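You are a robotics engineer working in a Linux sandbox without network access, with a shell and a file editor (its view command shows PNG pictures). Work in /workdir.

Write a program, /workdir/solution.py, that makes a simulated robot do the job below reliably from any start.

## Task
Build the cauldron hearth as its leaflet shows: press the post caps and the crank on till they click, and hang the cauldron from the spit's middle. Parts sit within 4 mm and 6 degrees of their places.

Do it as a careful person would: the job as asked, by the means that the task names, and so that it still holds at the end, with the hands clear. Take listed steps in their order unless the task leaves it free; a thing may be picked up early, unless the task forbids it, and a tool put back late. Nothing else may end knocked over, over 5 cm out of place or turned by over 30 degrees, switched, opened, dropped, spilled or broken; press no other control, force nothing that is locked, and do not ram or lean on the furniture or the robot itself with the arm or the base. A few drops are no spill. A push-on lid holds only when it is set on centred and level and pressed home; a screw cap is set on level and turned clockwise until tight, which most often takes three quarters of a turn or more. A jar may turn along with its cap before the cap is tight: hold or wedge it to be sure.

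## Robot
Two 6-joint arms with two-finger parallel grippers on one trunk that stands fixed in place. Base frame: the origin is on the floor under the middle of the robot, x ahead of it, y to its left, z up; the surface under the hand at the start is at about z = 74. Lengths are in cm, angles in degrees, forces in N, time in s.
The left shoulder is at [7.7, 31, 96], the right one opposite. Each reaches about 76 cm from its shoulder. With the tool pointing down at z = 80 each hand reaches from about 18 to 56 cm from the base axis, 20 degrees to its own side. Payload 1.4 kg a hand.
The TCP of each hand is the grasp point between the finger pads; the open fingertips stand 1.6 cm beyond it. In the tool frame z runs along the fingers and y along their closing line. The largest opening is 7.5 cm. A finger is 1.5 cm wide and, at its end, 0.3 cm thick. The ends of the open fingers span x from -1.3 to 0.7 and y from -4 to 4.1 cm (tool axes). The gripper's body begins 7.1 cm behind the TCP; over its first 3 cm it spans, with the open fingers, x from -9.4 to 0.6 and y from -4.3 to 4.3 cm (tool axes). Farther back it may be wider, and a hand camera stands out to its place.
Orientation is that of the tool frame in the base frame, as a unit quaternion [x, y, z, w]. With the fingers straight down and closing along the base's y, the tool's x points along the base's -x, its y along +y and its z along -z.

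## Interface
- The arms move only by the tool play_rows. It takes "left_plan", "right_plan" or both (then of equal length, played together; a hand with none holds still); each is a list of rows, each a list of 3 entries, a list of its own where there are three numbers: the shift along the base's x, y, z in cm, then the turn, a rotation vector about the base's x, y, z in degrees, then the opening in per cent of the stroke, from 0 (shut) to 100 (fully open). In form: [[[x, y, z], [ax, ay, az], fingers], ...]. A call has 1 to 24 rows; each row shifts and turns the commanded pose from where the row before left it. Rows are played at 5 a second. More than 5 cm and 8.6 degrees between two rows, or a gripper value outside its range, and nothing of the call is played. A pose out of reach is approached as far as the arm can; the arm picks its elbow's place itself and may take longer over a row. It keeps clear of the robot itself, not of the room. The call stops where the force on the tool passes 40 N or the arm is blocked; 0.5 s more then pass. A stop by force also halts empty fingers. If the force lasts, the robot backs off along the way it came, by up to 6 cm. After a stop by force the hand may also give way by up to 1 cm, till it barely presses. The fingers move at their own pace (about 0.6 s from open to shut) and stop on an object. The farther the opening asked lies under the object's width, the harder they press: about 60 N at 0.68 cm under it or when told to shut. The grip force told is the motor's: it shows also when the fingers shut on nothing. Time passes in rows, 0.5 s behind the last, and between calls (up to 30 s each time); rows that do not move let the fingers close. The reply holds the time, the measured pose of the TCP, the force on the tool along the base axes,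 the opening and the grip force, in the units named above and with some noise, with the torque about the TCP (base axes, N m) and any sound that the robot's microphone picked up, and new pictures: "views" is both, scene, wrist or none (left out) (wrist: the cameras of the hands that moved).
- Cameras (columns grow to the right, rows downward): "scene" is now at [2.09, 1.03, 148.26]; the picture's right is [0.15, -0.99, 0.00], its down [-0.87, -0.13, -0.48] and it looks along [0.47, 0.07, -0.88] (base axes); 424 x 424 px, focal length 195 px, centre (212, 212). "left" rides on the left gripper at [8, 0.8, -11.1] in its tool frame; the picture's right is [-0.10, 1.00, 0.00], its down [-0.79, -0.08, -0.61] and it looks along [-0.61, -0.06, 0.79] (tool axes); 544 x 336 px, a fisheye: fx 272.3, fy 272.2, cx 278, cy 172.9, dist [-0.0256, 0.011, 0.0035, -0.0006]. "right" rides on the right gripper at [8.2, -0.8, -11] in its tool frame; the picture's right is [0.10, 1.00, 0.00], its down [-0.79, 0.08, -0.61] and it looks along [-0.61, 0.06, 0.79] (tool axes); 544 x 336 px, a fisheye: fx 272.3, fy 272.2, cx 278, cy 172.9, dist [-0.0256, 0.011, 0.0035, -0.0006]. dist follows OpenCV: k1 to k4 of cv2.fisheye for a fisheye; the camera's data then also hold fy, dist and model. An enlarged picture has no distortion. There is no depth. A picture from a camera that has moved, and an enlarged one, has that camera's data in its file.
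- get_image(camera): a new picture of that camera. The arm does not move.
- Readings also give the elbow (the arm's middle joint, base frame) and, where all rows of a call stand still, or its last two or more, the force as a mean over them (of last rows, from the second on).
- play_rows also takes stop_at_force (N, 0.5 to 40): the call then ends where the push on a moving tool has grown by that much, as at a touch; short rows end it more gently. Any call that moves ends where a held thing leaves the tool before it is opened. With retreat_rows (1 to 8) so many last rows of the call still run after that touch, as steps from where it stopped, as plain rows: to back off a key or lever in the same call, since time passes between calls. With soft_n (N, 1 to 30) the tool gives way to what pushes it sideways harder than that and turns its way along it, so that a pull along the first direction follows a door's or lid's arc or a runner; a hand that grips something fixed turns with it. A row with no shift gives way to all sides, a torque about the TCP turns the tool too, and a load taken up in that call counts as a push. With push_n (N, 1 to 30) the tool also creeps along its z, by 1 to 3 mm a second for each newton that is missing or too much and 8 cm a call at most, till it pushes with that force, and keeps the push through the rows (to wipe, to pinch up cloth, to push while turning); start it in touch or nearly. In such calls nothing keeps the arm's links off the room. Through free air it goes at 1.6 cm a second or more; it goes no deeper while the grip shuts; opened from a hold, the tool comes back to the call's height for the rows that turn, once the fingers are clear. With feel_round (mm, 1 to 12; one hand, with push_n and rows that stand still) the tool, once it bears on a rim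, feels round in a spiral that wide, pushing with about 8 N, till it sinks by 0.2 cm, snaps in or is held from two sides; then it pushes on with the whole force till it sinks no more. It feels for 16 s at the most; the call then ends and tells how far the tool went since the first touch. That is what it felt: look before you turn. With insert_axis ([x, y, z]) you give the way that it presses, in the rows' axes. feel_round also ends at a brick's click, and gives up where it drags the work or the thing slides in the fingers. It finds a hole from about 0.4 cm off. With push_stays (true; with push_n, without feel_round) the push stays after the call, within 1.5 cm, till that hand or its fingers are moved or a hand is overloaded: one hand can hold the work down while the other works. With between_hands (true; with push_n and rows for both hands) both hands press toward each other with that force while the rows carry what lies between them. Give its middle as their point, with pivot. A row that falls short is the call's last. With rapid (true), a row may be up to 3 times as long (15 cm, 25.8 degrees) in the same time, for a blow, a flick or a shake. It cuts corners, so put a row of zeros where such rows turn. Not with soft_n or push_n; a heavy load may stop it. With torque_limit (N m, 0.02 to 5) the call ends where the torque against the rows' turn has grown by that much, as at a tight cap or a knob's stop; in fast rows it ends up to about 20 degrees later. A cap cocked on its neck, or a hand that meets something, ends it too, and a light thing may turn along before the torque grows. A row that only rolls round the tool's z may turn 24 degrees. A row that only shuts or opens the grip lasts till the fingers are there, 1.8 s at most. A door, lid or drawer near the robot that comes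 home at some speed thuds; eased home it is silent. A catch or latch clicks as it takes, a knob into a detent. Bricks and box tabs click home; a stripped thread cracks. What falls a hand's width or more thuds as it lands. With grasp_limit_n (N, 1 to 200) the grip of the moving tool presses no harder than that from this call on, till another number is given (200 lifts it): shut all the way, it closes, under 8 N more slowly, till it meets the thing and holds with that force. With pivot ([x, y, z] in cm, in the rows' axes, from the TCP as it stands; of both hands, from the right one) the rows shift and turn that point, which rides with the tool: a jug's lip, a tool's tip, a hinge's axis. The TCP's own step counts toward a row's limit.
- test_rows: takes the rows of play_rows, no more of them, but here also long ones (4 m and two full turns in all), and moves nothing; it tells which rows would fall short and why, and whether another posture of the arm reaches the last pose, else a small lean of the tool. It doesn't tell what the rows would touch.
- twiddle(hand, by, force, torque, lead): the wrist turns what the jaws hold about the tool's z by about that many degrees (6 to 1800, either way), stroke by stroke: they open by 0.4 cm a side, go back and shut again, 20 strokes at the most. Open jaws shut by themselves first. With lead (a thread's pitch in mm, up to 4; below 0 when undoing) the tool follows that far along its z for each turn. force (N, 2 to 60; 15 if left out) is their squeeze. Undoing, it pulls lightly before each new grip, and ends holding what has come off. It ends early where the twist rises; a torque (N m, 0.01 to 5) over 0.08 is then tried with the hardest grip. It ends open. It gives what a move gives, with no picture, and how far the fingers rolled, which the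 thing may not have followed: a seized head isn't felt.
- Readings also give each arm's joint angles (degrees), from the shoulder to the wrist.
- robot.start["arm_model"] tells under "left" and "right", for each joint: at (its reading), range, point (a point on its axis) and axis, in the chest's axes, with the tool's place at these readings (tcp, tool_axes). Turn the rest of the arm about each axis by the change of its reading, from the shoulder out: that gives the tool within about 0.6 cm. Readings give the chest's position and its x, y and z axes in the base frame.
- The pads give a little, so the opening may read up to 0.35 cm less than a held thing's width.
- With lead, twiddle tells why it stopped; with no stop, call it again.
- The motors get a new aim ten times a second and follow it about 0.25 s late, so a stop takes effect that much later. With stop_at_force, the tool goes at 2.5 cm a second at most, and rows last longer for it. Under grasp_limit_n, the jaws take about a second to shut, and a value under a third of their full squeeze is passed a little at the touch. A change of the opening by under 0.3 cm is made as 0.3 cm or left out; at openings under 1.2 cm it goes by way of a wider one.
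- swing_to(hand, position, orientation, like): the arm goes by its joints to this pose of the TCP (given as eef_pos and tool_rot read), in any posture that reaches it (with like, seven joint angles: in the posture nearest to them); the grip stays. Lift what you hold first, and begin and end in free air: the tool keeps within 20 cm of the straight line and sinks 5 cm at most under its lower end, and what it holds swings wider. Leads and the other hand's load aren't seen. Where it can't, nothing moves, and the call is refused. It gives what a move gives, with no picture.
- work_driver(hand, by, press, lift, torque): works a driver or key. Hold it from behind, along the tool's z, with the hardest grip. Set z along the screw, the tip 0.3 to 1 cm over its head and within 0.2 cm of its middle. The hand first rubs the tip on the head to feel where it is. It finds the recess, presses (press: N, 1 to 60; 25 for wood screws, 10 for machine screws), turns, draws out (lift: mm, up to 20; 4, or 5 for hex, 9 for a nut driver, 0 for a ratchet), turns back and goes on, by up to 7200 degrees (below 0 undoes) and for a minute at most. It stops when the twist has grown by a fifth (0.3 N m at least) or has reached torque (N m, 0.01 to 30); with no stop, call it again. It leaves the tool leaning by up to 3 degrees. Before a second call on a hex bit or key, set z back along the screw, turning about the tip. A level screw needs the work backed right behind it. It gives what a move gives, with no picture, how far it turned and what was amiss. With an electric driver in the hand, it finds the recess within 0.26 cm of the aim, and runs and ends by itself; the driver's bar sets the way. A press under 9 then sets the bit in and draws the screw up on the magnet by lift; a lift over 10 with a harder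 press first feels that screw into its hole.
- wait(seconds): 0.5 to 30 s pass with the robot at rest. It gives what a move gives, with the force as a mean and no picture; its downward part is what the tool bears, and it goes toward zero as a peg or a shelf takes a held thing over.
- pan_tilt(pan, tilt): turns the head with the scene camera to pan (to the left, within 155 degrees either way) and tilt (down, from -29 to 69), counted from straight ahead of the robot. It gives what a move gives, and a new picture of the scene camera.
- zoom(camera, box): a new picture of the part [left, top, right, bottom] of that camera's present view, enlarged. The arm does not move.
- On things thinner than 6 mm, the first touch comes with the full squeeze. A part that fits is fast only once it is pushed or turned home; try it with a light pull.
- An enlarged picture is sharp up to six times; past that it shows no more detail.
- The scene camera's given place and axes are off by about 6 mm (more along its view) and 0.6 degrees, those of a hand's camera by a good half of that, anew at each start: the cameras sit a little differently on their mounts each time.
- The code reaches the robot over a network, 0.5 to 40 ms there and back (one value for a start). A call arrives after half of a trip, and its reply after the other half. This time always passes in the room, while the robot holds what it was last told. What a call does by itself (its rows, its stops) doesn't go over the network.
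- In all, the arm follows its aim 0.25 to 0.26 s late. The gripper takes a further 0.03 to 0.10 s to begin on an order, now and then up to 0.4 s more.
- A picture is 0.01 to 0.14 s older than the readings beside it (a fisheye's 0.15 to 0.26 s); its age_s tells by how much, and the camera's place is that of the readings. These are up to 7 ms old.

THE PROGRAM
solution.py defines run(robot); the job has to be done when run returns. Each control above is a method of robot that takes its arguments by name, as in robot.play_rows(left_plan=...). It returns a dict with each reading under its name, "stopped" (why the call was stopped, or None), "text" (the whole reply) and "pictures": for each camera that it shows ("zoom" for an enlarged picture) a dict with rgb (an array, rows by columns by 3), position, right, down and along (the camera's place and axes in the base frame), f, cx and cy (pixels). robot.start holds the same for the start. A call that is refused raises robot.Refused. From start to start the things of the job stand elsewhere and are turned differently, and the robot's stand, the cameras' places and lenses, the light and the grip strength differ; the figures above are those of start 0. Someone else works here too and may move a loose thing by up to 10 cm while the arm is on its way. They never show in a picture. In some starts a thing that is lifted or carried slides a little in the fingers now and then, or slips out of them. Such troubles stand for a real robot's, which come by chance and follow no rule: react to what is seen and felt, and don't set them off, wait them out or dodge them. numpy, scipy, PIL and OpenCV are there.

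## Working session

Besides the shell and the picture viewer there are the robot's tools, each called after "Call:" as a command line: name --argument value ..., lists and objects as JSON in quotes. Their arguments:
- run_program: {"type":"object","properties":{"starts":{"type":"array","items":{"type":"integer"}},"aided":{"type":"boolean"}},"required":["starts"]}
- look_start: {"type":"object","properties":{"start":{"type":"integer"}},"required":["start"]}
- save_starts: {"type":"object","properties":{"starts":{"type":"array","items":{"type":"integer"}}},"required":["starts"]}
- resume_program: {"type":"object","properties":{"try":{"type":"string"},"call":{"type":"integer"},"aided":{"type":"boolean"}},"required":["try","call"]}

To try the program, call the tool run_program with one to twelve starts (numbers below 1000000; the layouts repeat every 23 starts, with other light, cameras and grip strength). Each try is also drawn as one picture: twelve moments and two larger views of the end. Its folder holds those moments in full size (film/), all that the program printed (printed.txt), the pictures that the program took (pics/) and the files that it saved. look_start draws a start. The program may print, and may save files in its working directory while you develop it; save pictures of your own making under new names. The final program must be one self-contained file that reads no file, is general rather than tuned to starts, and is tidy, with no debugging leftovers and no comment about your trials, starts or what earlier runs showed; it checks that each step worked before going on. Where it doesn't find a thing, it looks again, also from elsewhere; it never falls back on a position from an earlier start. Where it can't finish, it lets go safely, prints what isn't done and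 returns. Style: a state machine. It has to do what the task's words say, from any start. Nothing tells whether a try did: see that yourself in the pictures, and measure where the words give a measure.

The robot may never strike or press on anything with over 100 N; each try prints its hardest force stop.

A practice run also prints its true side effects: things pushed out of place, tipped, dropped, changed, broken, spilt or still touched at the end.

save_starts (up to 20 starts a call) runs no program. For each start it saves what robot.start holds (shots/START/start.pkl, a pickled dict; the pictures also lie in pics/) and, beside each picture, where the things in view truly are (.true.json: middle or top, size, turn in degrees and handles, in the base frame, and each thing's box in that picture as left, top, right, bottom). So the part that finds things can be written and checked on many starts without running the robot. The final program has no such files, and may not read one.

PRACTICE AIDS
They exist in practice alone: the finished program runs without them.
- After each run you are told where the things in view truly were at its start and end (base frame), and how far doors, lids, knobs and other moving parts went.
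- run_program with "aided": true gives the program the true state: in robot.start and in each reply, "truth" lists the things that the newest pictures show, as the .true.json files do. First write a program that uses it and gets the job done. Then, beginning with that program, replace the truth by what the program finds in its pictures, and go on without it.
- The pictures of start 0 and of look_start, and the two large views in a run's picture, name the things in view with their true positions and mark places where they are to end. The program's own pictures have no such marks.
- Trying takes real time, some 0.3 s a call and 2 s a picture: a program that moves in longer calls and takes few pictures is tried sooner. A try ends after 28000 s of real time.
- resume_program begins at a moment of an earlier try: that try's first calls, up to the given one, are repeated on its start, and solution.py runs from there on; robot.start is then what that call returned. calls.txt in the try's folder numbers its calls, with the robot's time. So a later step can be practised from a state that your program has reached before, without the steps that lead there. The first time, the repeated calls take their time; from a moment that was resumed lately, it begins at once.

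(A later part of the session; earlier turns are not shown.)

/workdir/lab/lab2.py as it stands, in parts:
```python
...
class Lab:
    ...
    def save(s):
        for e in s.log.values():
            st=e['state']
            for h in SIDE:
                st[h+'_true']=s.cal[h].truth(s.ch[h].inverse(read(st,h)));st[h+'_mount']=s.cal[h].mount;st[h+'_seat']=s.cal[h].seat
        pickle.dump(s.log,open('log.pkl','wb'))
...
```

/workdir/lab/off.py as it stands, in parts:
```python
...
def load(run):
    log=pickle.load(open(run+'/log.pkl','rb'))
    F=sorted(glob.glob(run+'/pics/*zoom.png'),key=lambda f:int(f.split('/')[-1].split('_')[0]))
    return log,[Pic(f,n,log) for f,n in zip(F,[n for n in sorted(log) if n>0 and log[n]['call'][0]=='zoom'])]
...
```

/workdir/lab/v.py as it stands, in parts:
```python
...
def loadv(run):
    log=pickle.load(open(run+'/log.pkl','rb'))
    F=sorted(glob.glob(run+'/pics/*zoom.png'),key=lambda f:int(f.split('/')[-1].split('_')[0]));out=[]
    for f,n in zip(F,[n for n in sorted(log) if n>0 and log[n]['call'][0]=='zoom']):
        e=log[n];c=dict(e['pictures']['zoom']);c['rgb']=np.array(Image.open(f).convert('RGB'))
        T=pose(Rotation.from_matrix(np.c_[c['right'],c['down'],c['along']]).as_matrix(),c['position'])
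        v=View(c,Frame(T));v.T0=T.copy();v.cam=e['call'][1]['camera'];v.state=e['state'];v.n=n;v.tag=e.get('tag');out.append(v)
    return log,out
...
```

```bash
cd /workdir; cat src/35_world.py src/40_kinematics.py
```

```text
# ---------------------------------------------------------------- what stands on the table

SLAB_TOP = 77.1
LEAFLET_SIZE, LEAFLET_LEAN = (34.0, 25.0), 15.0


def varied(worth, ways, n):
    """The n best, counting against each the better ones that lie the same way up."""
    order = np.argsort(-worth)
    way = ways[order]
    rank = np.array([(way[:i] == w).sum() for i, w in enumerate(way)])
    return order[np.argsort(0.02 * rank - worth[order])[:n]]


class Part(Frame):
    """A part of the kit; its parent is the slab, or the hand that holds it."""

    def __init__(self, kind, parent, local=None):
        super().__init__(pose() if local is None else local, parent, kind.shape, 0.05)
        self.kind, self.found, self.seat = kind, local is not None, None
        self.doubt = spread(0.3, 3)

    @property
    def middle(self):
        return carry(self.T, self.shape.centre)


class World:
    """The slab, the things fixed around it and the parts."""

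    def __init__(self, kinds):
        self.kinds, self.rng = kinds, np.random.default_rng(0)
        self.slab = slab = Frame(shift(45, 0, SLAB_TOP), shape=slab_shape())
        self.holders = [Frame(pose(), slab, shape, 0.1) for shape in holder_shapes()]
        self.board = Frame(pose(), slab, Shape([box(*BOARD_EDGES, (TABLE_Z, BOARD_Z), "board")]))
        width, height = LEAFLET_SIZE
        self.leaflet = Frame(pose(turn(EY, LEAFLET_LEAN), (16, 0, TABLE_Z)), slab,
                             Shape([box((0, 0.4), (-width / 2, width / 2), (0, height), "paper")]), 0.3)
        self.hands = []
        racked = [("post", np.eye(3), (7.8, 30, BOARD_Z)), ("post", turn(EZ, 90), (7.8, 24.2, BOARD_Z)),
                  ("spit", turn(EY, 90), (-3, -30, -0.6)), ("crank", ALONG_Y, (-2.5, -19, -1.4)),
                  ("big gear", ALONG_Y, (7, -23.9, 0.3)), ("little gear", ALONG_Y, (7, -18.4, -0.45))]
        racked += [("log", turn(EZ, 12 * k) @ ALONG_Y, (-13.8, 9.5 * k, -1.5)) for k in (1, 0, -1)]
        self.parts = [Part(kinds[name], slab, pose(R, p)) for name, R, p in racked]
        self.parts += [Part(kinds[name], slab)
                       for name in ("cauldron", "pumpkin", "toadstool", "cap", "cap", "flame", "ring")]

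    def things(self, but=None):
        """All that may hide something or be in the way, the robot aside."""
        return [self.slab, self.leaflet] + self.holders + [p for p in self.parts if p.found and p is not but]

    def bodies(self, but=None):
        return self.things(but) + self.hands

    def level(self, points):
        """Height of the table, the board or the slab under these points."""
        x, y, _ = np.moveaxis(carry(inverse(self.slab.T), points), -1, 0)
        (near, far), (right, left) = BOARD_EDGES
        z = np.where((x > near) & (x < far) & (y > right) & (y < left), BOARD_Z, TABLE_Z)
        return SLAB_TOP + np.where((np.abs(x) < 7.5) & (np.abs(y) < 12), 0.0, z)

    def on_table(self, points):
        x, y, _ = np.moveaxis(carry(inverse(self.slab.T), points), -1, 0)
        behind = carry(inverse(self.leaflet.T), points)
        screened = (behind[..., 0] > -0.5) & (np.abs(behind[..., 1]) < LEAFLET_SIZE[0] / 2 + 3)
        return (x > TABLE_FRONT - 0.5) & (x < 30) & (np.abs(y) < 60) & ~screened

    def balance(self, view, usual):
        """The tone that the board has in this view, judged from all the bare ground in it."""
        pixels = np.stack(np.meshgrid(*[np.linspace(8, n - 8, 22) for n in view.size]), -1).reshape(-1, 2)
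        pixels = pixels[view.rays(pixels)[:, 2] < -0.15]
        tones = []
        for colour, z in (("slab", 0), ("board", BOARD_Z), ("table", TABLE_Z)) if len(pixels) else ():
            points = view.at_height(pixels, SLAB_TOP + z + 0.1)
            x, y, _ = carry(inverse(self.slab.T), points).T
            use = (np.abs(self.level(points) - SLAB_TOP - z) < 0.1) & self.on_table(points)
            use &= (colour != "table") | (np.abs(y) > 33) | (x > 15)
            use[use] = ~view.hidden(points[use], self.bodies())
            if use.any():
                tones += list(view.sample(pixels[use]) - PALETTE[colour][0])
        tones = np.reshape(tones, (-1, 3))
        if usual is not None:
            tones = tones[np.abs(tones - usual)[:, 1:].max(1) < 0.15]
        if len(tones) < 25:
            return usual
        return np.float32([np.percentile(tones[:, 0], 65), *np.median(tones[:, 1:], axis=0)])

    def colours(self, view, part=None):
        return Colours(view, self.bodies(part)[1:], self.slab)

    def find_slab(self, view):
        """Lay the slab on the dark grey oblong that its edges and joints fit best."""
        steps = np.arange(-80, 81) / 2
        grid = np.stack(np.meshgrid(steps, steps, [0.0], indexing="ij"), -1)[:, :, 0]
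        guesses, given = [], view.camera.T
        for yaw in range(-30, 31, 6):
            points = carry(pose(turn(EZ, yaw), (45, 0, SLAB_TOP)), grid)
            warmth = view.sample(view.project(points)).sum(2)
            contrast = cv2.blur(warmth, (61, 43)) - cv2.blur(warmth, (49, 31))
            contrast[np.hypot(grid[..., 0], grid[..., 1]) > 25] = -9
            best = np.unravel_index(contrast.argmax(), contrast.shape)
            guesses.append((-contrast[best], yaw, points[best]))
        for _, yaw, point in sorted(guesses, key=lambda g: g[0])[:5]:
            self.slab.T, view.camera.T = pose(turn(EZ, yaw), point), given
            free = [Free(self.slab, spread((2, 2, 0.001), (0.001, 0.001, 5))), Free(view.camera, spread(0.6, 0.2))]
            for reach in (27, 9):
                edges = [Edges(view, self.slab, [])]
                take_shift(edges, best_shift(edges, reach), free[0])
            if fit([(view, self.slab)], free, [], (10, 8, 6, 4, 3, 2), 700)[0].support() > 0.6:
                return True
        return False

    def find_leaflet(self, view):
        """Stand the leaflet where pale paper meets the table along its foot and its lower sides."""
        half = LEAFLET_SIZE[0] / 2
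        border = [(0, y, 0, 0, -1) for y in np.linspace(1 - half, half - 1, 14)]
        border = np.array(border + [(0, k * half, z, k, 0) for k in (1, -1) for z in np.arange(1, 8)])
        outward = np.c_[np.zeros(len(border)), border[:, 3:]]
        places = np.stack(np.meshgrid(np.arange(13, 30, 0.5), np.arange(-16, 16, 0.5), [TABLE_Z]), -1).reshape(-1, 3)
        strange = np.minimum(np.linalg.norm((view.tone - view.balance - np.float32(PALETTE["slab"][0]))[..., 1:], axis=2), 0.3)
        best = (-np.inf, None)
        for yaw in range(-24, 25, 2):
            R = turn(EZ, yaw) @ turn(EY, LEAFLET_LEAN)
            outside, inside = [view.sample(view.project(carry(self.slab.T, places[:, None] + (border[:, :3] + k * outward) @ R.T)),
                                           strange).sum(1) for k in (0.5, -0.5)]
            i = (outside - inside).argmax()
            best = max(best, (outside[i] - inside[i], pose(R, places[i])), key=lambda b: b[0])
        self.leaflet.local = best[1]

    def drop(self, kind, R, p):
        """The same poses, lowered or raised till they rest on the ground, and how odd each would be."""
        points = kind.skin.points[::2] @ R.transpose(0, 2, 1) + p[:, None]
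        level = self.level(points)
        slant = np.arccos(np.minimum((R[:, 2] @ kind.ups.T).max(1), 1))
        oddness = np.minimum(slant / 0.3, 1) * np.where(np.ptp(level, axis=1) > 0, 0.02, 0.12)
        oddness += 0.06 * (R[:, 2] @ kind.rests[0] < 0.8) * kind.stands
        return p + np.outer((level - points[..., 2]).max(1), EZ), oddness

    def search(self, part, maps, spot, reach=0.8):
        """The few poses of a part about a spot that best agree with the colours in some views."""
        kind, rng = part.kind, self.rng
        centre = kind.shape.centre

        def rate(R, middle, lift, blur):
            p, oddness = self.drop(kind, R, middle - R @ centre)
            p = p + np.outer(lift, EZ)
            worth = sum(m.score(kind.skin, R, p, blur)[0] for m in maps) / len(maps) / kind.skin.area
            return worth - oddness - 0.15 * lift, p

        R = [turn(EZ, rng.uniform(0, 360)) @ turn_onto(kind.rests[i % len(kind.rests) * (i % 3 > 0)], EZ)
             for i in range(500)]
        R = np.concatenate([R, Rotation.random(400, rng).as_matrix()])
        middle, lift = spot + rng.normal(0, reach / 2, (len(R), 3)), np.zeros(len(R))
        worth, p = rate(R, middle, lift, 0.4)
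        for keep, size, blur in ((48, 1.0, 0.3), (32, 0.7, 0.3), (24, 0.5, 0.15), (16, 0.3, 0.1), (12, 0.2, 0.0),
                                 (12, 0.1, 0.0), (12, 0.05, 0.0)):
            best = np.repeat(varied(worth, kind.way_up(R), keep), 30)
            noise = rng.normal(0, size, (len(best), 7)) * (np.arange(len(best)) % 30 > 0)[:, None]
            noise[:, 3:5] *= rng.random((len(best), 1)) < 0.5
            R = Rotation.from_rotvec(noise[:, 3:6] * 0.6 / max(1, kind.shape.radius / 4)).as_matrix() @ R[best]
            middle = middle[best] + noise[:, :3] * 0.7
            lift = np.maximum(lift[best] + 0.6 * noise[:, 6] * (len(maps) > 1), 0)
            worth, p = rate(R, middle, lift, blur)
            best = worth.reshape(-1, 30).argmax(1) + 30 * np.arange(keep)
            R, middle, lift, worth, p = R[best], middle[best], lift[best], worth[best], p[best]
        poses = []
        for i in np.argsort(-worth):
            T = pose(R[i], p[i])
            if worth[i] > 0.1 and worth[i] > worth.max() - 0.15 and all(kind.apart(T, U) > 0.3 for U in poses):
                poses.append(T)
        return poses[:6]

    def agreement(self, part, maps):
        """The share of a part's visible area whose colour is right, less the share whose colour is wrong."""
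        T = part.T
        scores = np.array([m.score(part.kind.skin, T[None, :3, :3], T[None, :3, 3]) for m in maps])
        return float(scores[:, 0].sum() / scores[:, 1].sum())

    def locate(self, part, maps, spot, guesses=(), reach=0.8):
        """Set a part to its likeliest pose about a spot; returns its colour agreement and edge support."""
        views, others, best = [m.view for m in maps], self.bodies(part), (-9, 0.0, 0.0, part.T, part.doubt)
        for T in list(guesses) + self.search(part, maps, spot, reach):
            part.T = T
            free = Free(part, spread((0.3, 0.3, 0.1 * len(maps)), 6))
            edges = fit([(v, part) for v in views], [free], others, (8, 5, 3), 200)
            agreement, support = self.agreement(part, maps), float(np.mean([e.support() for e in edges]))
            R, p = part.T[None, :3, :3], part.T[None, :3, 3]
            area = sum(m.score(part.kind.skin, R, p)[0][0] for m in maps) / len(maps)
            worth = area / part.kind.skin.area + 0.5 * support - self.drop(part.kind, R, p)[1][0]
            if worth > best[0]:
                best = (worth, agreement, support, part.T, free.covariance + spread(0.1, 2))
        _, agreement, support, part.T, part.doubt = best
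        return agreement, support
# ---------------------------------------------------------------- kinematics

DOWN = np.diag([-1.0, 1.0, -1.0])
WRIST = np.array([-4.4, 0.0, -16.63])
UPPER_ARM, FOREARM, WRIST_LINK = 26.4, np.array([24.5, 0.0, 6.0]), 7.4
SQUARE = np.array([0.0, 0.0, 90.0, 90.0, 90.0, 0.0])
LOWEST = np.array([-148.0, -88.0, 2.0, -88.0, 2.0, -118.0])
HIGHEST = np.array([173.0, 118.0, 175.0, 88.0, 178.0, 118.0])


def aim(yaw=0.0, pitch=0.0, roll=0.0):
    """A tool that points down, pitched away from the robot and turned about the vertical."""
    return turn(EZ, yaw) @ turn(EY, -pitch) @ turn(EX, roll) @ DOWN


class Chain:
    """Forward and inverse kinematics of one arm; side is 1 for the left one, -1 for the right."""

    def __init__(self, side):
        self.foot = np.array([6.0, 30.0 * side, 96.0])
        self.sense = np.array([-side, 1, 1, 1, side, side], float)

    def links(self, q):
        """A point on each joint's axis, the axes, and the pose of the TCP."""
        a = (q - SQUARE) * self.sense
        R, p, points, axes = np.eye(3), self.foot, [], []
        steps = (2 * EX, UPPER_ARM * EZ, FOREARM, -WRIST_LINK * EZ, 0 * EZ, -DOWN @ WRIST)
        for axis, degrees, step in zip((EZ, EY, EY, EY, EX, EZ), a, steps):
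            points.append(p)
            axes.append(R @ axis)
            R = R @ cv2.Rodrigues(axis * np.radians(degrees))[0]
            p = p + R @ step
        return np.array(points), np.array(axes) * self.sense[:, None], pose(R @ DOWN, p)

    def forward(self, q):
        return self.links(q)[2]

    def inverse(self, T):
        """Joint angles for a pose or a stack of poses; not a number where out of reach."""
        R = T[..., :3, :3]
        w = T[..., :3, 3] + R @ WRIST - self.foot
        swing = np.arctan2(w[..., 1], w[..., 0])
        c, s = np.cos(swing)[..., None], np.sin(swing)[..., None]
        M = R @ DOWN
        out, side, up = c * M[..., 0, :] + s * M[..., 1, :], c * M[..., 1, :] - s * M[..., 0, :], M[..., 2, :]
        pitch = np.arctan2(out[..., 2], up[..., 2])
        lean = np.arcsin(np.clip(-side[..., 2], -1, 1))
        roll = np.arctan2(side[..., 0], side[..., 1])
        x = np.hypot(w[..., 0], w[..., 1]) - 2 + WRIST_LINK * np.sin(pitch)
        z = w[..., 2] + WRIST_LINK * np.cos(pitch)
        lower = np.linalg.norm(FOREARM)
        cosine = (x * x + z * z - UPPER_ARM ** 2 - lower ** 2) / (2 * UPPER_ARM * lower)
        bend = np.arccos(np.where(np.abs(cosine) < 1, cosine, np.nan))
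        shoulder = np.arctan2(x, z) - np.arctan2(lower * np.sin(bend), UPPER_ARM + lower * cosine)
        elbow = bend - np.arctan2(FOREARM[0], FOREARM[2])
        a = np.stack([swing, shoulder, elbow, pitch - shoulder - elbow, lean, roll], -1)
        q = SQUARE + self.sense * np.degrees(a)
        q[..., 3] = (q[..., 3] + 180) % 360 - 180
        return q


def leeway(q):
    """How far (degrees) a posture keeps from the joints' ends and from a stretched elbow."""
    room = np.minimum(q - LOWEST, HIGHEST - q)
    room[..., 2] = np.minimum(room[..., 2], (q[..., 2] - 27) / 2)
    return np.nan_to_num(room.min(-1), nan=-99.0)


class Calibration:
    """What lies between an arm's readings and the truth, learnt from its camera's views of the slab.

    The unknowns: joint offsets (6), sag under the hand's weight (6), the foot's place and tilt (6)
    and the camera's seat on the hand (6)."""

    PLAY = np.radians([0.13, 0.08, 0.08, 0.14, 0.14, 0.14])

    def __init__(self, chain, mount):
        self.chain, self.seat = chain, mount
        self.x, self.views = np.zeros(24), []
        self.prior = block_diag(np.diag(np.radians([1.5, 1.5, 1.5, 3, 3, 4]) ** 2),
                                np.diag(np.radians([0.01, 0.2, 0.2, 0.4, 0.4, 0.3]) ** 2),
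                                spread(0.8, (0.15, 0.15, 0.01)), spread(0.3, 0.4))
        self.covariance = self.prior.copy()

    @property
    def mount(self):
        return nudge(self.seat, self.x[18:])

    def loads(self, q):
        points, axes, T = self.chain.links(q)
        lever = np.cross(carry(T, (-3, 0, -8)) - points, -EZ)
        return (lever * axes).sum(1) / (10, 30, 30, 10, 10, 10)

    def errors(self, q):
        return np.degrees(self.x[:6] + self.x[6:12] * self.loads(q))

    def stand(self):
        foot = shift(self.chain.foot)
        return nudge(foot, self.x[12:18]) @ inverse(foot)

    def truth(self, q):
        return self.stand() @ self.chain.forward(q + self.errors(q))

    def posture(self, T):
        """The readings at which the hand truly has this pose (or these poses, less exactly)."""
        q = self.chain.inverse(inverse(self.stand()) @ T)
        if q.ndim > 1 or np.isnan(q).any():
            return q - np.degrees(self.x[:6])
        return q - self.errors(q - np.degrees(self.x[:6]))

    def jacobian(self, q, point):
        """How a frame at this point of the hand moves with each unknown, and the play's covariance."""
        points, axes, T = self.chain.links(q + self.errors(q))
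        joints = np.c_[np.cross(axes, point - points), axes].T
        foot = np.eye(6)
        foot[:3, 3:] = np.cross(np.eye(3), point - self.chain.foot).T
        play = (joints * self.PLAY ** 2) @ joints.T + spread(0.03, 0.04)
        return np.c_[joints, joints * self.loads(q), foot, np.kron(np.eye(2), T[:3, :3])], play

    def doubt(self, q):
        """Covariance of the hand's true pose in this posture."""
        J, play = self.jacobian(q, self.truth(q)[:3, 3])
        return J[:, :18] @ self.covariance[:18, :18] @ J[:, :18].T + play

    def learn(self, q, camera, covariance):
        """Take in one measured pose of the camera."""
        self.views.append((q, camera, covariance))
        for _ in range(3 if len(self.views) < 4 else 1):
            H = np.linalg.inv(self.prior)
            b = -H @ self.x
            for posture, seen, noise in self.views:
                J, play = self.jacobian(posture, seen[:3, 3])
                miss = twist(seen, self.truth(posture) @ self.mount)
                W = np.linalg.inv(noise + play)
                if len(self.views) > 4:
                    W = W / (1 + miss @ W @ miss / 25)
                H, b = H + J.T @ W @ J, b + J.T @ W @ miss
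            self.covariance = np.linalg.inv(H)
            self.x = self.x + self.covariance @ b
```

```bash
cd /workdir; cat lab/lab2.py lab/v.py lab/tr.py mk.sh; cat lab/e8.py; cat o16.py; ls runs
```

```text
import pickle,time
np.set_printoptions(precision=2,suppress=True,linewidth=170)
SIDE={'left':1,'right':-1}
def campose(c): return pose(Rotation.from_matrix(np.c_[c['right'],c['down'],c['along']]).as_matrix(),c['position'])
def read(r,h): return pose(Rotation.from_quat(r[h+'_tool_rot']).as_matrix(),r[h+'_eef_pos'])
class Lab:
    def __init__(s,robot,S):
        s.robot=robot;s.n=0;s.log={};s.state=dict(robot.start);s.op={'left':100,'right':100};s.tag=None
        s.ch={h:Chain(SIDE[h]) for h in SIDE}
        s.cal={h:Calibration(s.ch[h],inverse(read(robot.start,h))@campose(robot.start['pictures'][h])) for h in SIDE}
        s.slab=Frame(shift(*S,77.1),shape=slab_shape());s.S=np.array([*S,77.1])
    def call(s,name,**kw):
        r=getattr(s.robot,name)(**kw);s.n+=1
        s.state.update({k:v for k,v in r.items() if k!='pictures'})
        d=dict(r);d['pictures']={k:{a:b for a,b in v.items() if a!='rgb'} for k,v in r.get('pictures',{}).items()}
        d['state']={k:v for k,v in s.state.items() if k not in('pictures','arm_model','text')};d['call']=(name,kw);d['tag']=s.tag;s.log[s.n]=d
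        return r
    def save(s):
        for e in s.log.values():
            st=e['state']
            for h in SIDE:
                st[h+'_true']=s.cal[h].truth(s.ch[h].inverse(read(st,h)));st[h+'_mount']=s.cal[h].mount;st[h+'_seat']=s.cal[h].seat
        pickle.dump(s.log,open('log.pkl','wb'))
    def q(s,h): return s.ch[h].inverse(read(s.state,h))
    def T(s,h): return s.cal[h].truth(s.q(h))
    def rows(s,h,Ts,hold=0,**kw):
        rows=[];P=read(s.state,h)
        for T in Ts:
            x=twist(T,P);P=T;rows.append([x[:3].tolist(),np.degrees(x[3:]).tolist(),s.op[h]])
        rows+=[[[0,0,0],[0,0,0],s.op[h]]]*hold
        for i in range(0,len(rows),24):
            r=s.call('play_rows',**{h+'_plan':rows[i:i+24]},**kw)
            if r['stopped']: print('STOP',s.tag,r['stopped']);break
        if 'out of reach' in r['text']: print([l for l in r['text'].split('\n') if 'reach' in l])
        return r
    def go(s,h,T,op=None,step=3.,hold=2,line=False,**kw):
        if op is not None: s.op[h]=op
        q0,q1=s.q(h),s.cal[h].posture(T)
        if leeway(q1)<-3: print('UNREACHABLE',s.tag,T[:3,3],q1);return None
        A,B=s.ch[h].forward(q0),s.ch[h].forward(q1);d,a=gap(A,B)
        n=int(max(1,np.ceil(d/step),np.ceil(max(a,np.abs(q1-q0).max())/(5.5 if not line else 2*step))))
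        x=twist(B,A)
        return s.rows(h,[nudge(A,x*t) if line else s.ch[h].forward(q0+(q1-q0)*t) for t in np.arange(1,n+1)/n],hold,**kw)
    def grip(s,h,op,**kw): s.op[h]=op;return s.rows(h,[],4,**kw)
    def zoom(s,c,box): return s.call('zoom',camera=c,box=[int(b) for b in box])['pictures']['zoom']
    def at(s,c,p,half):
        if c=='scene':
            k=s.scene;d=carry(inverse(campose(k)),p);u=np.clip(np.array([k['cx'],k['cy']])+k['f']*d[:2]/d[2],half,424-half)
        else:
            d=carry(inverse(s.T(c)@s.cal[c].mount),p);r=np.hypot(*d[:2]);u=np.array([278,173])+272.3*np.arctan2(r,d[2])*d[:2]/r
            u=np.clip(u,half,np.array([544,336])-half)
        return s.zoom(c,[u[0]-half,u[1]-half,u[0]+half,u[1]+half])
    def head(s,pan,tilt): s.scene=s.call('pan_tilt',pan=pan,tilt=tilt)['pictures']['scene']
    def park(s,h): s.go(h,pose(aim(20*SIDE[h]),[26,42*SIDE[h],99]))
    def cal1(s,h):
        C=s.cal[h];q=s.q(h);v=View(s.zoom(h,[140,0,416,230]),Frame(s.T(h)@C.mount));T0=v.camera.T;best=None
        for rz in ((0,-3,3) if len(C.views)<2 else (0,)):
            v.camera.T=T0@pose(turn(EZ,rz));fr=Free(v.camera,spread(1,4),T0)
            for reach in (60,9): e=[Edges(v,s.slab,[])];take_shift(e,best_shift(e,reach),fr)
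            e=fit([(v,s.slab)],[fr],[],(12,9,7,5,3,2),600)
            if best is None or e[0].support()>best[0]: best=(e[0].support(),v.camera.T,fr.covariance)
        x=twist(best[1]@inverse(C.mount),T0@inverse(C.mount));print('cal',h,'%.2f'%best[0],x[:3],np.degrees(x[3:]))
        if best[0]>.55: C.learn(q,best[1],best[2]*.5)
    def calibrate(s,h):
        k=SIDE[h];s.tag='cal'
        s.go(h,pose(aim(-20*k),[28,s.S[1]+10*k,98]))
        for yaw,pitch,roll,d in ((-20,15,0,27),(-70,20,10,24),(25,25,0,24),(-30,35,-15,26),(-25,50,15,25),(-50,30,-20,27),(10,40,20,27)):
            R=aim(yaw*k,pitch,roll*k);s.go(h,s.viewpose(h,R,s.S,d));s.cal1(h)
    def viewpose(s,h,R,p,d): return pose(R,np.array(p)-R@(np.array([8,0,-11.1])+d*unit([-.42,0,.9])))
    def rel(s,h,d,n=1,hold=0,rot=(0,0,0),**kw):
        return s.call('play_rows',**{h+'_plan':[[list(map(float,d)),list(map(float,rot)),s.op[h]]]*n+[[[0,0,0],[0,0,0],s.op[h]]]*hold},**kw)
    def truth(s,h,name,near=None):
        t=[t for t in s.call('get_image',camera=h)['truth'] if t['name']==name]
        if near is not None: t.sort(key=lambda t:np.linalg.norm(np.array(t['centre'])-near))
        return t[0] if t else None
    def show(s,h,t,r):
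        print(t,'p',s.T(h)[:3,3],'f',np.array(r[h+'_ft_force']),'w',r[h+'_width'],'t',r['time'],[l for l in r['text'].split('\n') if not l.startswith(('left','right','chest','head','time','truth'))])
    def settle(s,h,T,n=2):
        for i in range(n):
            x=twist(T,s.T(h));s.rel(h,x[:3],1,2,np.degrees(x[3:]))
import glob,pickle,sys
for _f in [f.split('/')[-1][:-3] for f in sorted(glob.glob('/workdir/src/*.py'))]:
    exec(compile(open(f'/workdir/src/{_f}.py').read(),_f,'exec'))
from PIL import Image
np.set_printoptions(precision=2,suppress=True,linewidth=170)
def loadv(run):
    log=pickle.load(open(run+'/log.pkl','rb'))
    F=sorted(glob.glob(run+'/pics/*zoom.png'),key=lambda f:int(f.split('/')[-1].split('_')[0]));out=[]
    for f,n in zip(F,[n for n in sorted(log) if n>0 and log[n]['call'][0]=='zoom']):
        e=log[n];c=dict(e['pictures']['zoom']);c['rgb']=np.array(Image.open(f).convert('RGB'))
        T=pose(Rotation.from_matrix(np.c_[c['right'],c['down'],c['along']]).as_matrix(),c['position'])
        v=View(c,Frame(T));v.T0=T.copy();v.cam=e['call'][1]['camera'];v.state=e['state'];v.n=n;v.tag=e.get('tag');out.append(v)
    return log,out
def draw(view,edges,scale=2,crop=None,pad=25):
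    im=cv2.resize(view.rgb,None,fx=scale,fy=scale,interpolation=cv2.INTER_CUBIC)
    for e in edges:
        if e.view is not view or not len(e): continue
        good=np.abs(e.miss())<1.2 if hasattr(e,'found') else np.ones(len(e),bool)
        for p,g in zip(e.pixels,good):
            cv2.circle(im,tuple(np.round(((p+.5)*scale-.5)*16).astype(int)),14,(0,255,255) if g else (255,0,255),-1,cv2.LINE_AA,4)
    if crop:
        P=np.vstack([e.pixels for e in edges if e.view is view and len(e)]);lo=np.maximum((P.min(0)-pad)*scale,0).astype(int);hi=((P.max(0)+pad)*scale).astype(int)
        im=im[lo[1]:hi[1],lo[0]:hi[0]]
    return im
def sheet(ims,fn,cols=3,size=None):
    if size: ims=[cv2.resize(i,None,fx=size/max(i.shape[:2]),fy=size/max(i.shape[:2]),interpolation=cv2.INTER_AREA if size<max(i.shape[:2]) else cv2.INTER_CUBIC) for i in ims]
    w=max(i.shape[1] for i in ims);h=max(i.shape[0] for i in ims);M=np.zeros((h*((len(ims)+cols-1)//cols),w*cols,3),np.uint8)
    for k,i in enumerate(ims): M[k//cols*h:k//cols*h+i.shape[0],k%cols*w:k%cols*w+i.shape[1]]=i
    Image.fromarray(M).save(fn)
def loadt(run):
    log,V=loadv(run)
    for v in V:
        if v.cam!='scene': v.hand=Frame(v.state[v.cam+'_true'].copy());v.camera=Frame(v.state[v.cam+'_mount'].copy(),v.hand)
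    return log,V
def rect(v,o,a,b,ra,rb,ppc,grid=1,title=''):
    o,a,b=map(lambda x:np.array(x,float),(o,a,b))
    us=ra[0]+(np.arange(int((ra[1]-ra[0])*ppc))+.5)/ppc;vs=rb[1]-(np.arange(int((rb[1]-rb[0])*ppc))+.5)/ppc
    uv=v.project(o+us[None,:,None]*a+vs[:,None,None]*b).astype(np.float32)
    im=cv2.remap((255*(v.rgb/255.)**.7).astype(np.uint8),uv,None,cv2.INTER_CUBIC);ov=im.copy()
    for u in np.arange(np.ceil(ra[0]/grid)*grid,ra[1],grid):
        x=int(round((u-ra[0])*ppc-.5));cv2.line(ov,(x,0),(x,im.shape[0]),(0,255,255));cv2.putText(im,'%g'%u,(x+1,10),0,.35,(255,255,255))
    for w in np.arange(np.ceil(rb[0]/grid)*grid,rb[1],grid):
        y=int(round((rb[1]-w)*ppc-.5));cv2.line(ov,(0,y),(im.shape[1],y),(0,255,255));cv2.putText(im,'%g'%w,(1,y-1),0,.35,(255,255,255))
    im=cv2.addWeighted(im,.72,ov,.28,0);cv2.putText(im,title,(20,25),0,.5,(255,255,0));return im
def facing(v,p): 
    d=np.array(p)-v.camera.T[:3,3];return unit(np.cross(d,EZ))
def pack(ims,fn,W=1500):
    x=y=h=0;P=[]
    for i in ims:
        if x+i.shape[1]>W: x=0;y+=h;h=0
        P.append((x,y));x+=i.shape[1]+3;h=max(h,i.shape[0]+3)
    M=np.zeros((y+h,W,3),np.uint8)
    for (x,y),i in zip(P,ims): M[y:y+i.shape[0],x:x+i.shape[1]]=i
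    Image.fromarray(M).save(fn)
import json
def truth_parts(n):
    """approximate poses (my frames) of upright/fixed things of layout n, from saved truth"""
    T={}
    for f in glob.glob(f'/workdir/shots/{n%23}/pics/*.true.json'):
        for t in json.load(open(f))['things']: T[(t['name'],tuple(t['centre']))]=t
    return list(T.values())
def slab_xy(n):
    t=[t for t in truth_parts(n) if t['name']=='spit crank'][0]['centre'];return np.array([t[0]+1.1,t[1]+21])
def survey(n,K):
    log,V=loadv(f'runs/013_start{n}');cam=V[0].camera
    M=np.vstack([np.hstack([v.rgb for v in V[3*j:3*j+3]]) for j in range(2)])
    v=View(dict(rgb=M,f=V[0].f,cx=V[0].centre[0]+.5,cy=V[0].centre[1]+.5),cam)
    W=World(K);assert W.find_slab(v);v.balance=W.balance(v,None);W.find_leaflet(v)
    return W,v,np.r_[slab_xy(n)-W.slab.T[:2,3],0]
#!/bin/bash
cd /workdir; (cat src/00_head.py src/10_geometry.py src/20_vision.py src/40_kinematics.py src/30_kit.py; cat lab/lab2.py lab/$1.py) > solution.py; python3 -m py_compile solution.py
def run(robot):
    L=Lab(robot,(43.3,2));h='right'
    for a in SIDE: L.park(a)
    L.calibrate(h);R=aim(30,10)
    L.go(h,pose(R,[34.5,-16.6,88]),op=60);t=L.truth(h,'little toadstool');p=np.array(t['centre'])
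    G=pose(R,[p[0],p[1],74.9+3.7]);G=G@shift(0,0,-.6)
    L.go(h,G@shift(0,0,-3),line=True);L.settle(h,G@shift(0,0,-3));L.go(h,G,line=True,step=1);L.settle(h,G,1)
    L.grip(h,0);L.go(h,shift(0,0,6)@G,line=True)
    hole=np.array([38.5,-1,77.1]);L.go(h,shift(*(hole[:2]-p[:2]),5)@G)
    rng=np.random.default_rng(0)
    def tip():
        t=L.truth(h,'little toadstool');return np.array(t['centre'])-hole-[0,0,2.5],t['tilt']
    def rows(P,hold=1,**kw):
        D=np.diff(np.vstack([[0,0,0],P]),axis=0)
        return L.call('play_rows',right_plan=[[d.tolist(),[0,0,0],0] for d in D]+[[[0,0,0],[0,0,0],0]]*hold,**kw)
    for name in ('feel3','feel12','wig3','wig5','zig','tap'):
        res=[]
        for i in range(7):
            a=rng.uniform(0,6.3);off=.15*np.array([np.cos(a),np.sin(a)])
            for k in range(3): e,_=tip();L.go(h,shift(np.r_[off,.5]-e)@L.T(h),line=True)
            e0,tl=tip();z0=L.T(h)[2,3]-e0[2];depth=lambda:z0-L.T(h)[2,3];n=0;F=[]
            for k in range(12):
                r=L.rel(h,(0,0,-.2),1,2)
                if r['right_mean force'][2]>1.2 or depth()>.4: break
            e1,_=tip()
            if depth()>.4: res.append('direct')
            else:
                if name=='feel3': L.rel(h,(0,0,0),4,push_n=3,feel_round=8,insert_axis=[0,0,-1])
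                if name=='feel12': L.rel(h,(0,0,0),4,push_n=8,feel_round=12,insert_axis=[0,0,-1])
                for n in range(1,7) if name in('wig3','wig5','zig') else ():
                    k=np.arange(1,23)
                    if name=='zig': a=n*1.2;P=np.outer(.5*np.sin(k*np.pi/3)*(k<22),[np.cos(a),np.sin(a),0])+np.outer(.3*np.sin(k*np.pi/11),[-np.sin(a),np.cos(a),0])
                    else: P=(.3 if name=='wig3' else .55)*np.sin(k*np.pi/22)[:,None]**.5*np.c_[np.cos(k*1.1),np.sin(k*1.1),0*k]
                    r=rows(np.nan_to_num(P),2);F.append(round(r['right_mean force'][2],1))
                    if depth()>.2: break
                for n in range(1,16) if name=='tap' else ():
                    d=rng.normal(0,.08,2)-(tip()[0][:2]*.7)
                    r=rows([[0,0,.8],[0,0,1.2],[*d,1.2],[*d,.8],[*d,.4],[*d,0]],2);F.append(round(r['right_mean force'][2],1))
                    if depth()>.2: break
                e,tl2=tip();res.append('%s n%d'%('IN' if depth()>.2 else 'no',n))
                print(name,e1[:2],'->',e,tl,tl2,res[-1],F[:6])
            L.rel(h,(0,0,.7),4,2)
        print('==',name,res)
    L.save()
from lab.v import *
import time
exec(open('lab/tr.py').read())
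t=time.time();K=make_kinds();print('kinds',time.time()-t)
NAME={'flame':'flame light','ring':'fire ring','toadstool':'little toadstool','pumpkin':'little pumpkin','cap':'post cap','cauldron':'hook cauldron'}
I=[]
for n in map(int,sys.argv[1:]):
    W,v,off=survey(n,K);TR=truth_parts(n);print(n)
    for p in W.parts:
        if p.found: continue
        t=time.time();m=W.colours(v,p);sp=[s for key in p.kind.keys for s in sorted(m.spots(key,79.4 if key=='brew' else 76,p.kind.skin.area),key=lambda s:-s[0]) if W.on_table(s[1])];res=[]
        for s,pt in sp[:4]:
            a,e=W.locate(p,[m],pt);res.append((round(a,2),round(e,2)))
            if a>.3 and e>.5: p.found=True;break
        tt=[x for x in TR if x['name']==NAME[p.kind.name]];tr=min(tt,key=lambda x:np.linalg.norm(x['centre']-p.middle-off)) if tt else None
        bad=not(tr and p.found) or len(res)>1 or np.abs(p.middle+off-tr['centre']).max()>.5 or abs(angle(p.T[:3,2],EZ)-tr['tilt'])>12
        if bad: print('  %-9s'%p.kind.name,len(sp),res,(p.middle+off-tr['centre'],'tilt',round(angle(p.T[:3,2],EZ)),tr['tilt'],'yaw',round((np.degrees(np.arctan2(p.T[1,0],p.T[0,0]))-tr['yaw']-90+180)%360-180) if p.kind.name in('cap','cauldron') else '') if tr and p.found else 'MISSING','%.1fs'%(time.time()-t))
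        if p.found: e=Edges(v,p,W.bodies(p),80);e.measure(3);I.append(draw(v,[e],3,True,8))
sheet(I,'v/a.png',12,130)
002_start0
003_start0
004_start0
005_start30
005_start7
006_start7
007_start7
008_start7
009_start7
010_start7
011_start7
012_start7
013_start23
013_start24
013_start25
013_start26
013_start27
013_start28
013_start29
013_start30
013_start31
013_start32
013_start33
013_start34
```

View /workdir/start0/pics/000_scene.png

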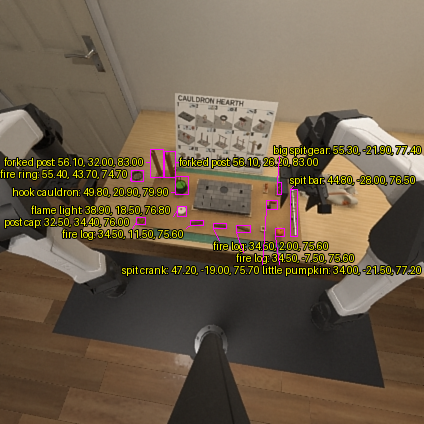

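```bash
cd /workdir; cat > v/s1.py <<'E'
from lab.v import *
log,V=loadv('runs/013_start23')
M=np.vstack([np.hstack([v.rgb for v in V[3*j:3*j+3]]) for j in range(2)])
print(M.shape)
Image.fromarray(M[100:700]).save('v/a.png')
E
PYTHONPATH=. python3 v/s1.py; ls v | head -50; ls runs/002_start0 runs/002_start0/pics | head -40; python3 - <<'E'
import json
print(json.dumps(json.load(open('/workdir/shots/0/pics/000_scene.true.json')))[:3000])
E
```

```text
a.png
b.png
c.png
cal.pkl
col.pkl
leaf.png
m23.png
m24.png
m25.png
m26.png
m27.png
m28.png
m29.png
m30.png
m31.png
m32.png
m33.png
m34.png
s1.py
runs/002_start0:
calls.txt
film
film.png
pics
printed.txt
solution.py

runs/002_start0/pics:
000_left.json
000_left.png
000_right.json
000_right.png
000_scene.json
000_scene.png
001_scene.json
001_scene.png
002_zoom.json
002_zoom.png
003_zoom.json
003_zoom.png
004_zoom.json
004_zoom.png
005_zoom.json
005_zoom.png
006_zoom.json
006_zoom.png
{"time_s": 0.0, "things": [{"name": "flame light", "centre": [38.9, 18.5, 76.8], "size": [3.5, 3.5, 3.8], "yaw": 100.0, "tilt": 0, "foot_top_z": [74.9, 78.7], "box": [177, 206, 186, 216]}, {"name": "fire ring", "centre": [55.4, 43.7, 74.7], "size": [5.9, 5.9, 1.4], "yaw": 94.0, "tilt": 0, "foot_top_z": [74.0, 75.3], "box": [131, 170, 143, 181]}, {"name": "forked post", "centre": [56.1, 32.0, 83.0], "size": [1.2, 2.0, 16.2], "yaw": -90.0, "tilt": 0, "foot_top_z": [74.9, 91.1], "box": [150, 149, 163, 177]}, {"name": "forked post", "centre": [56.1, 26.2, 83.0], "size": [1.2, 2.0, 16.2], "yaw": 0.0, "tilt": 0, "foot_top_z": [74.9, 91.1], "box": [164, 151, 175, 177]}, {"name": "spit bar", "centre": [44.8, -28.0, 76.5], "size": [1.6, 1.6, 22.2], "yaw": -90.0, "tilt": 90, "foot_top_z": [75.7, 77.3], "box": [290, 189, 297, 236]}, {"name": "big spit gear",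 "centre": [55.3, -21.9, 77.4], "size": [5.0, 5.0, 0.8], "yaw": 180.0, "tilt": 90, "foot_top_z": [74.9, 79.9], "box": [277, 182, 281, 194]}, {"name": "little spit gear", "centre": [55.3, -16.4, 76.6], "size": [3.5, 3.5, 0.8], "yaw": 180.0, "tilt": 90, "foot_top_z": [74.9, 78.4]}, {"name": "hook cauldron", "centre": [49.8, 20.9, 79.9], "size": [5.7, 5.6, 10.1], "yaw": -131.0, "tilt": 0, "foot_top_z": [74.9, 85.0], "box": [175, 176, 188, 194]}, {"name": "fire log", "centre": [34.5, 11.5, 75.6], "size": [1.4, 1.4, 5.4], "yaw": 177.0, "tilt": 90, "foot_top_z": [74.9, 76.3], "box": [190, 220, 203, 225]}, {"name": "fire log", "centre": [34.5, 2.0, 75.6], "size": [1.4, 1.4, 5.4], "yaw": 177.0, "tilt": 90, "foot_top_z": [74.9, 76.3], "box": [213, 223, 226, 228]}, {"name": "fire log", "centre": [34.5, -7.5, 75.6], "size": [1.4, 1.4, 5.4], "yaw": 177.0, "tilt": 90, "foot_top_z": [74.9, 76.3], "box": [236, 225, 250, 232]}, {"name": "little pumpkin", "centre": [34.0, -21.5, 77.2], "size": [3.4, 3.4, 4.7], "yaw": -6.0, "tilt": 0, "foot_top_z": [74.9, 79.6], "box": [275, 228, 284, 236]}, {"name": "little toadstool", "centre": [61.8, -28.7, 75.4], "size": [2.7, 2.7, 5.0], "yaw": -86.0, "tilt": 91, "foot_top_z": [73.5, 77.2]}, {"name": "post cap", "centre": [32.5, 34.4, 76.0], "size": [2.0, 2.8, 2.3], "yaw": -19.0, "tilt": 0, "foot_top_z": [74.9, 77.1], "box": [136, 217, 145, 224]}, {"name": "post cap", "centre": [61.1, 27.2, 75.8], "size": [2.0, 2.8, 2.3], "yaw": 142.0, "tilt": 28, "foot_top_z": [74.0, 77.5]}, {"name": "spit crank", "centre": [47.2, -19.0, 75.7], "size": [4.4, 1.6, 4.0], "yaw": 0.0, "tilt": 90, "foot_top_z": [74.9, 76.5], "box": [266, 200, 277, 209]}]}Traceback (most recent call last):
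  File "/workdir/v/s1.py", line 1, in <module>
    from lab.v import *
  File "/workdir/lab/v.py", line 3, in <module>
    exec(compile(open(f'/workdir/src/{_f}.py').read(),_f,'exec'))
    ~~~~^^^^^^^^^^^^^^^^^^^^^^^^^^^^^^^^^^^^^^^^^^^^^^^^^^^^^^^^^
  File "00_head", line 1, in <module>
    import glob,pickle,sys
    ^^^^^^^^^^
ModuleNotFoundError: No module named 'cv2'
```

```bash
cd /workdir; echo $PYTHONPATH; cp v/s1.py s1.py; python3 s1.py && echo ok
```

```text
(848, 1272, 3)
ok
```

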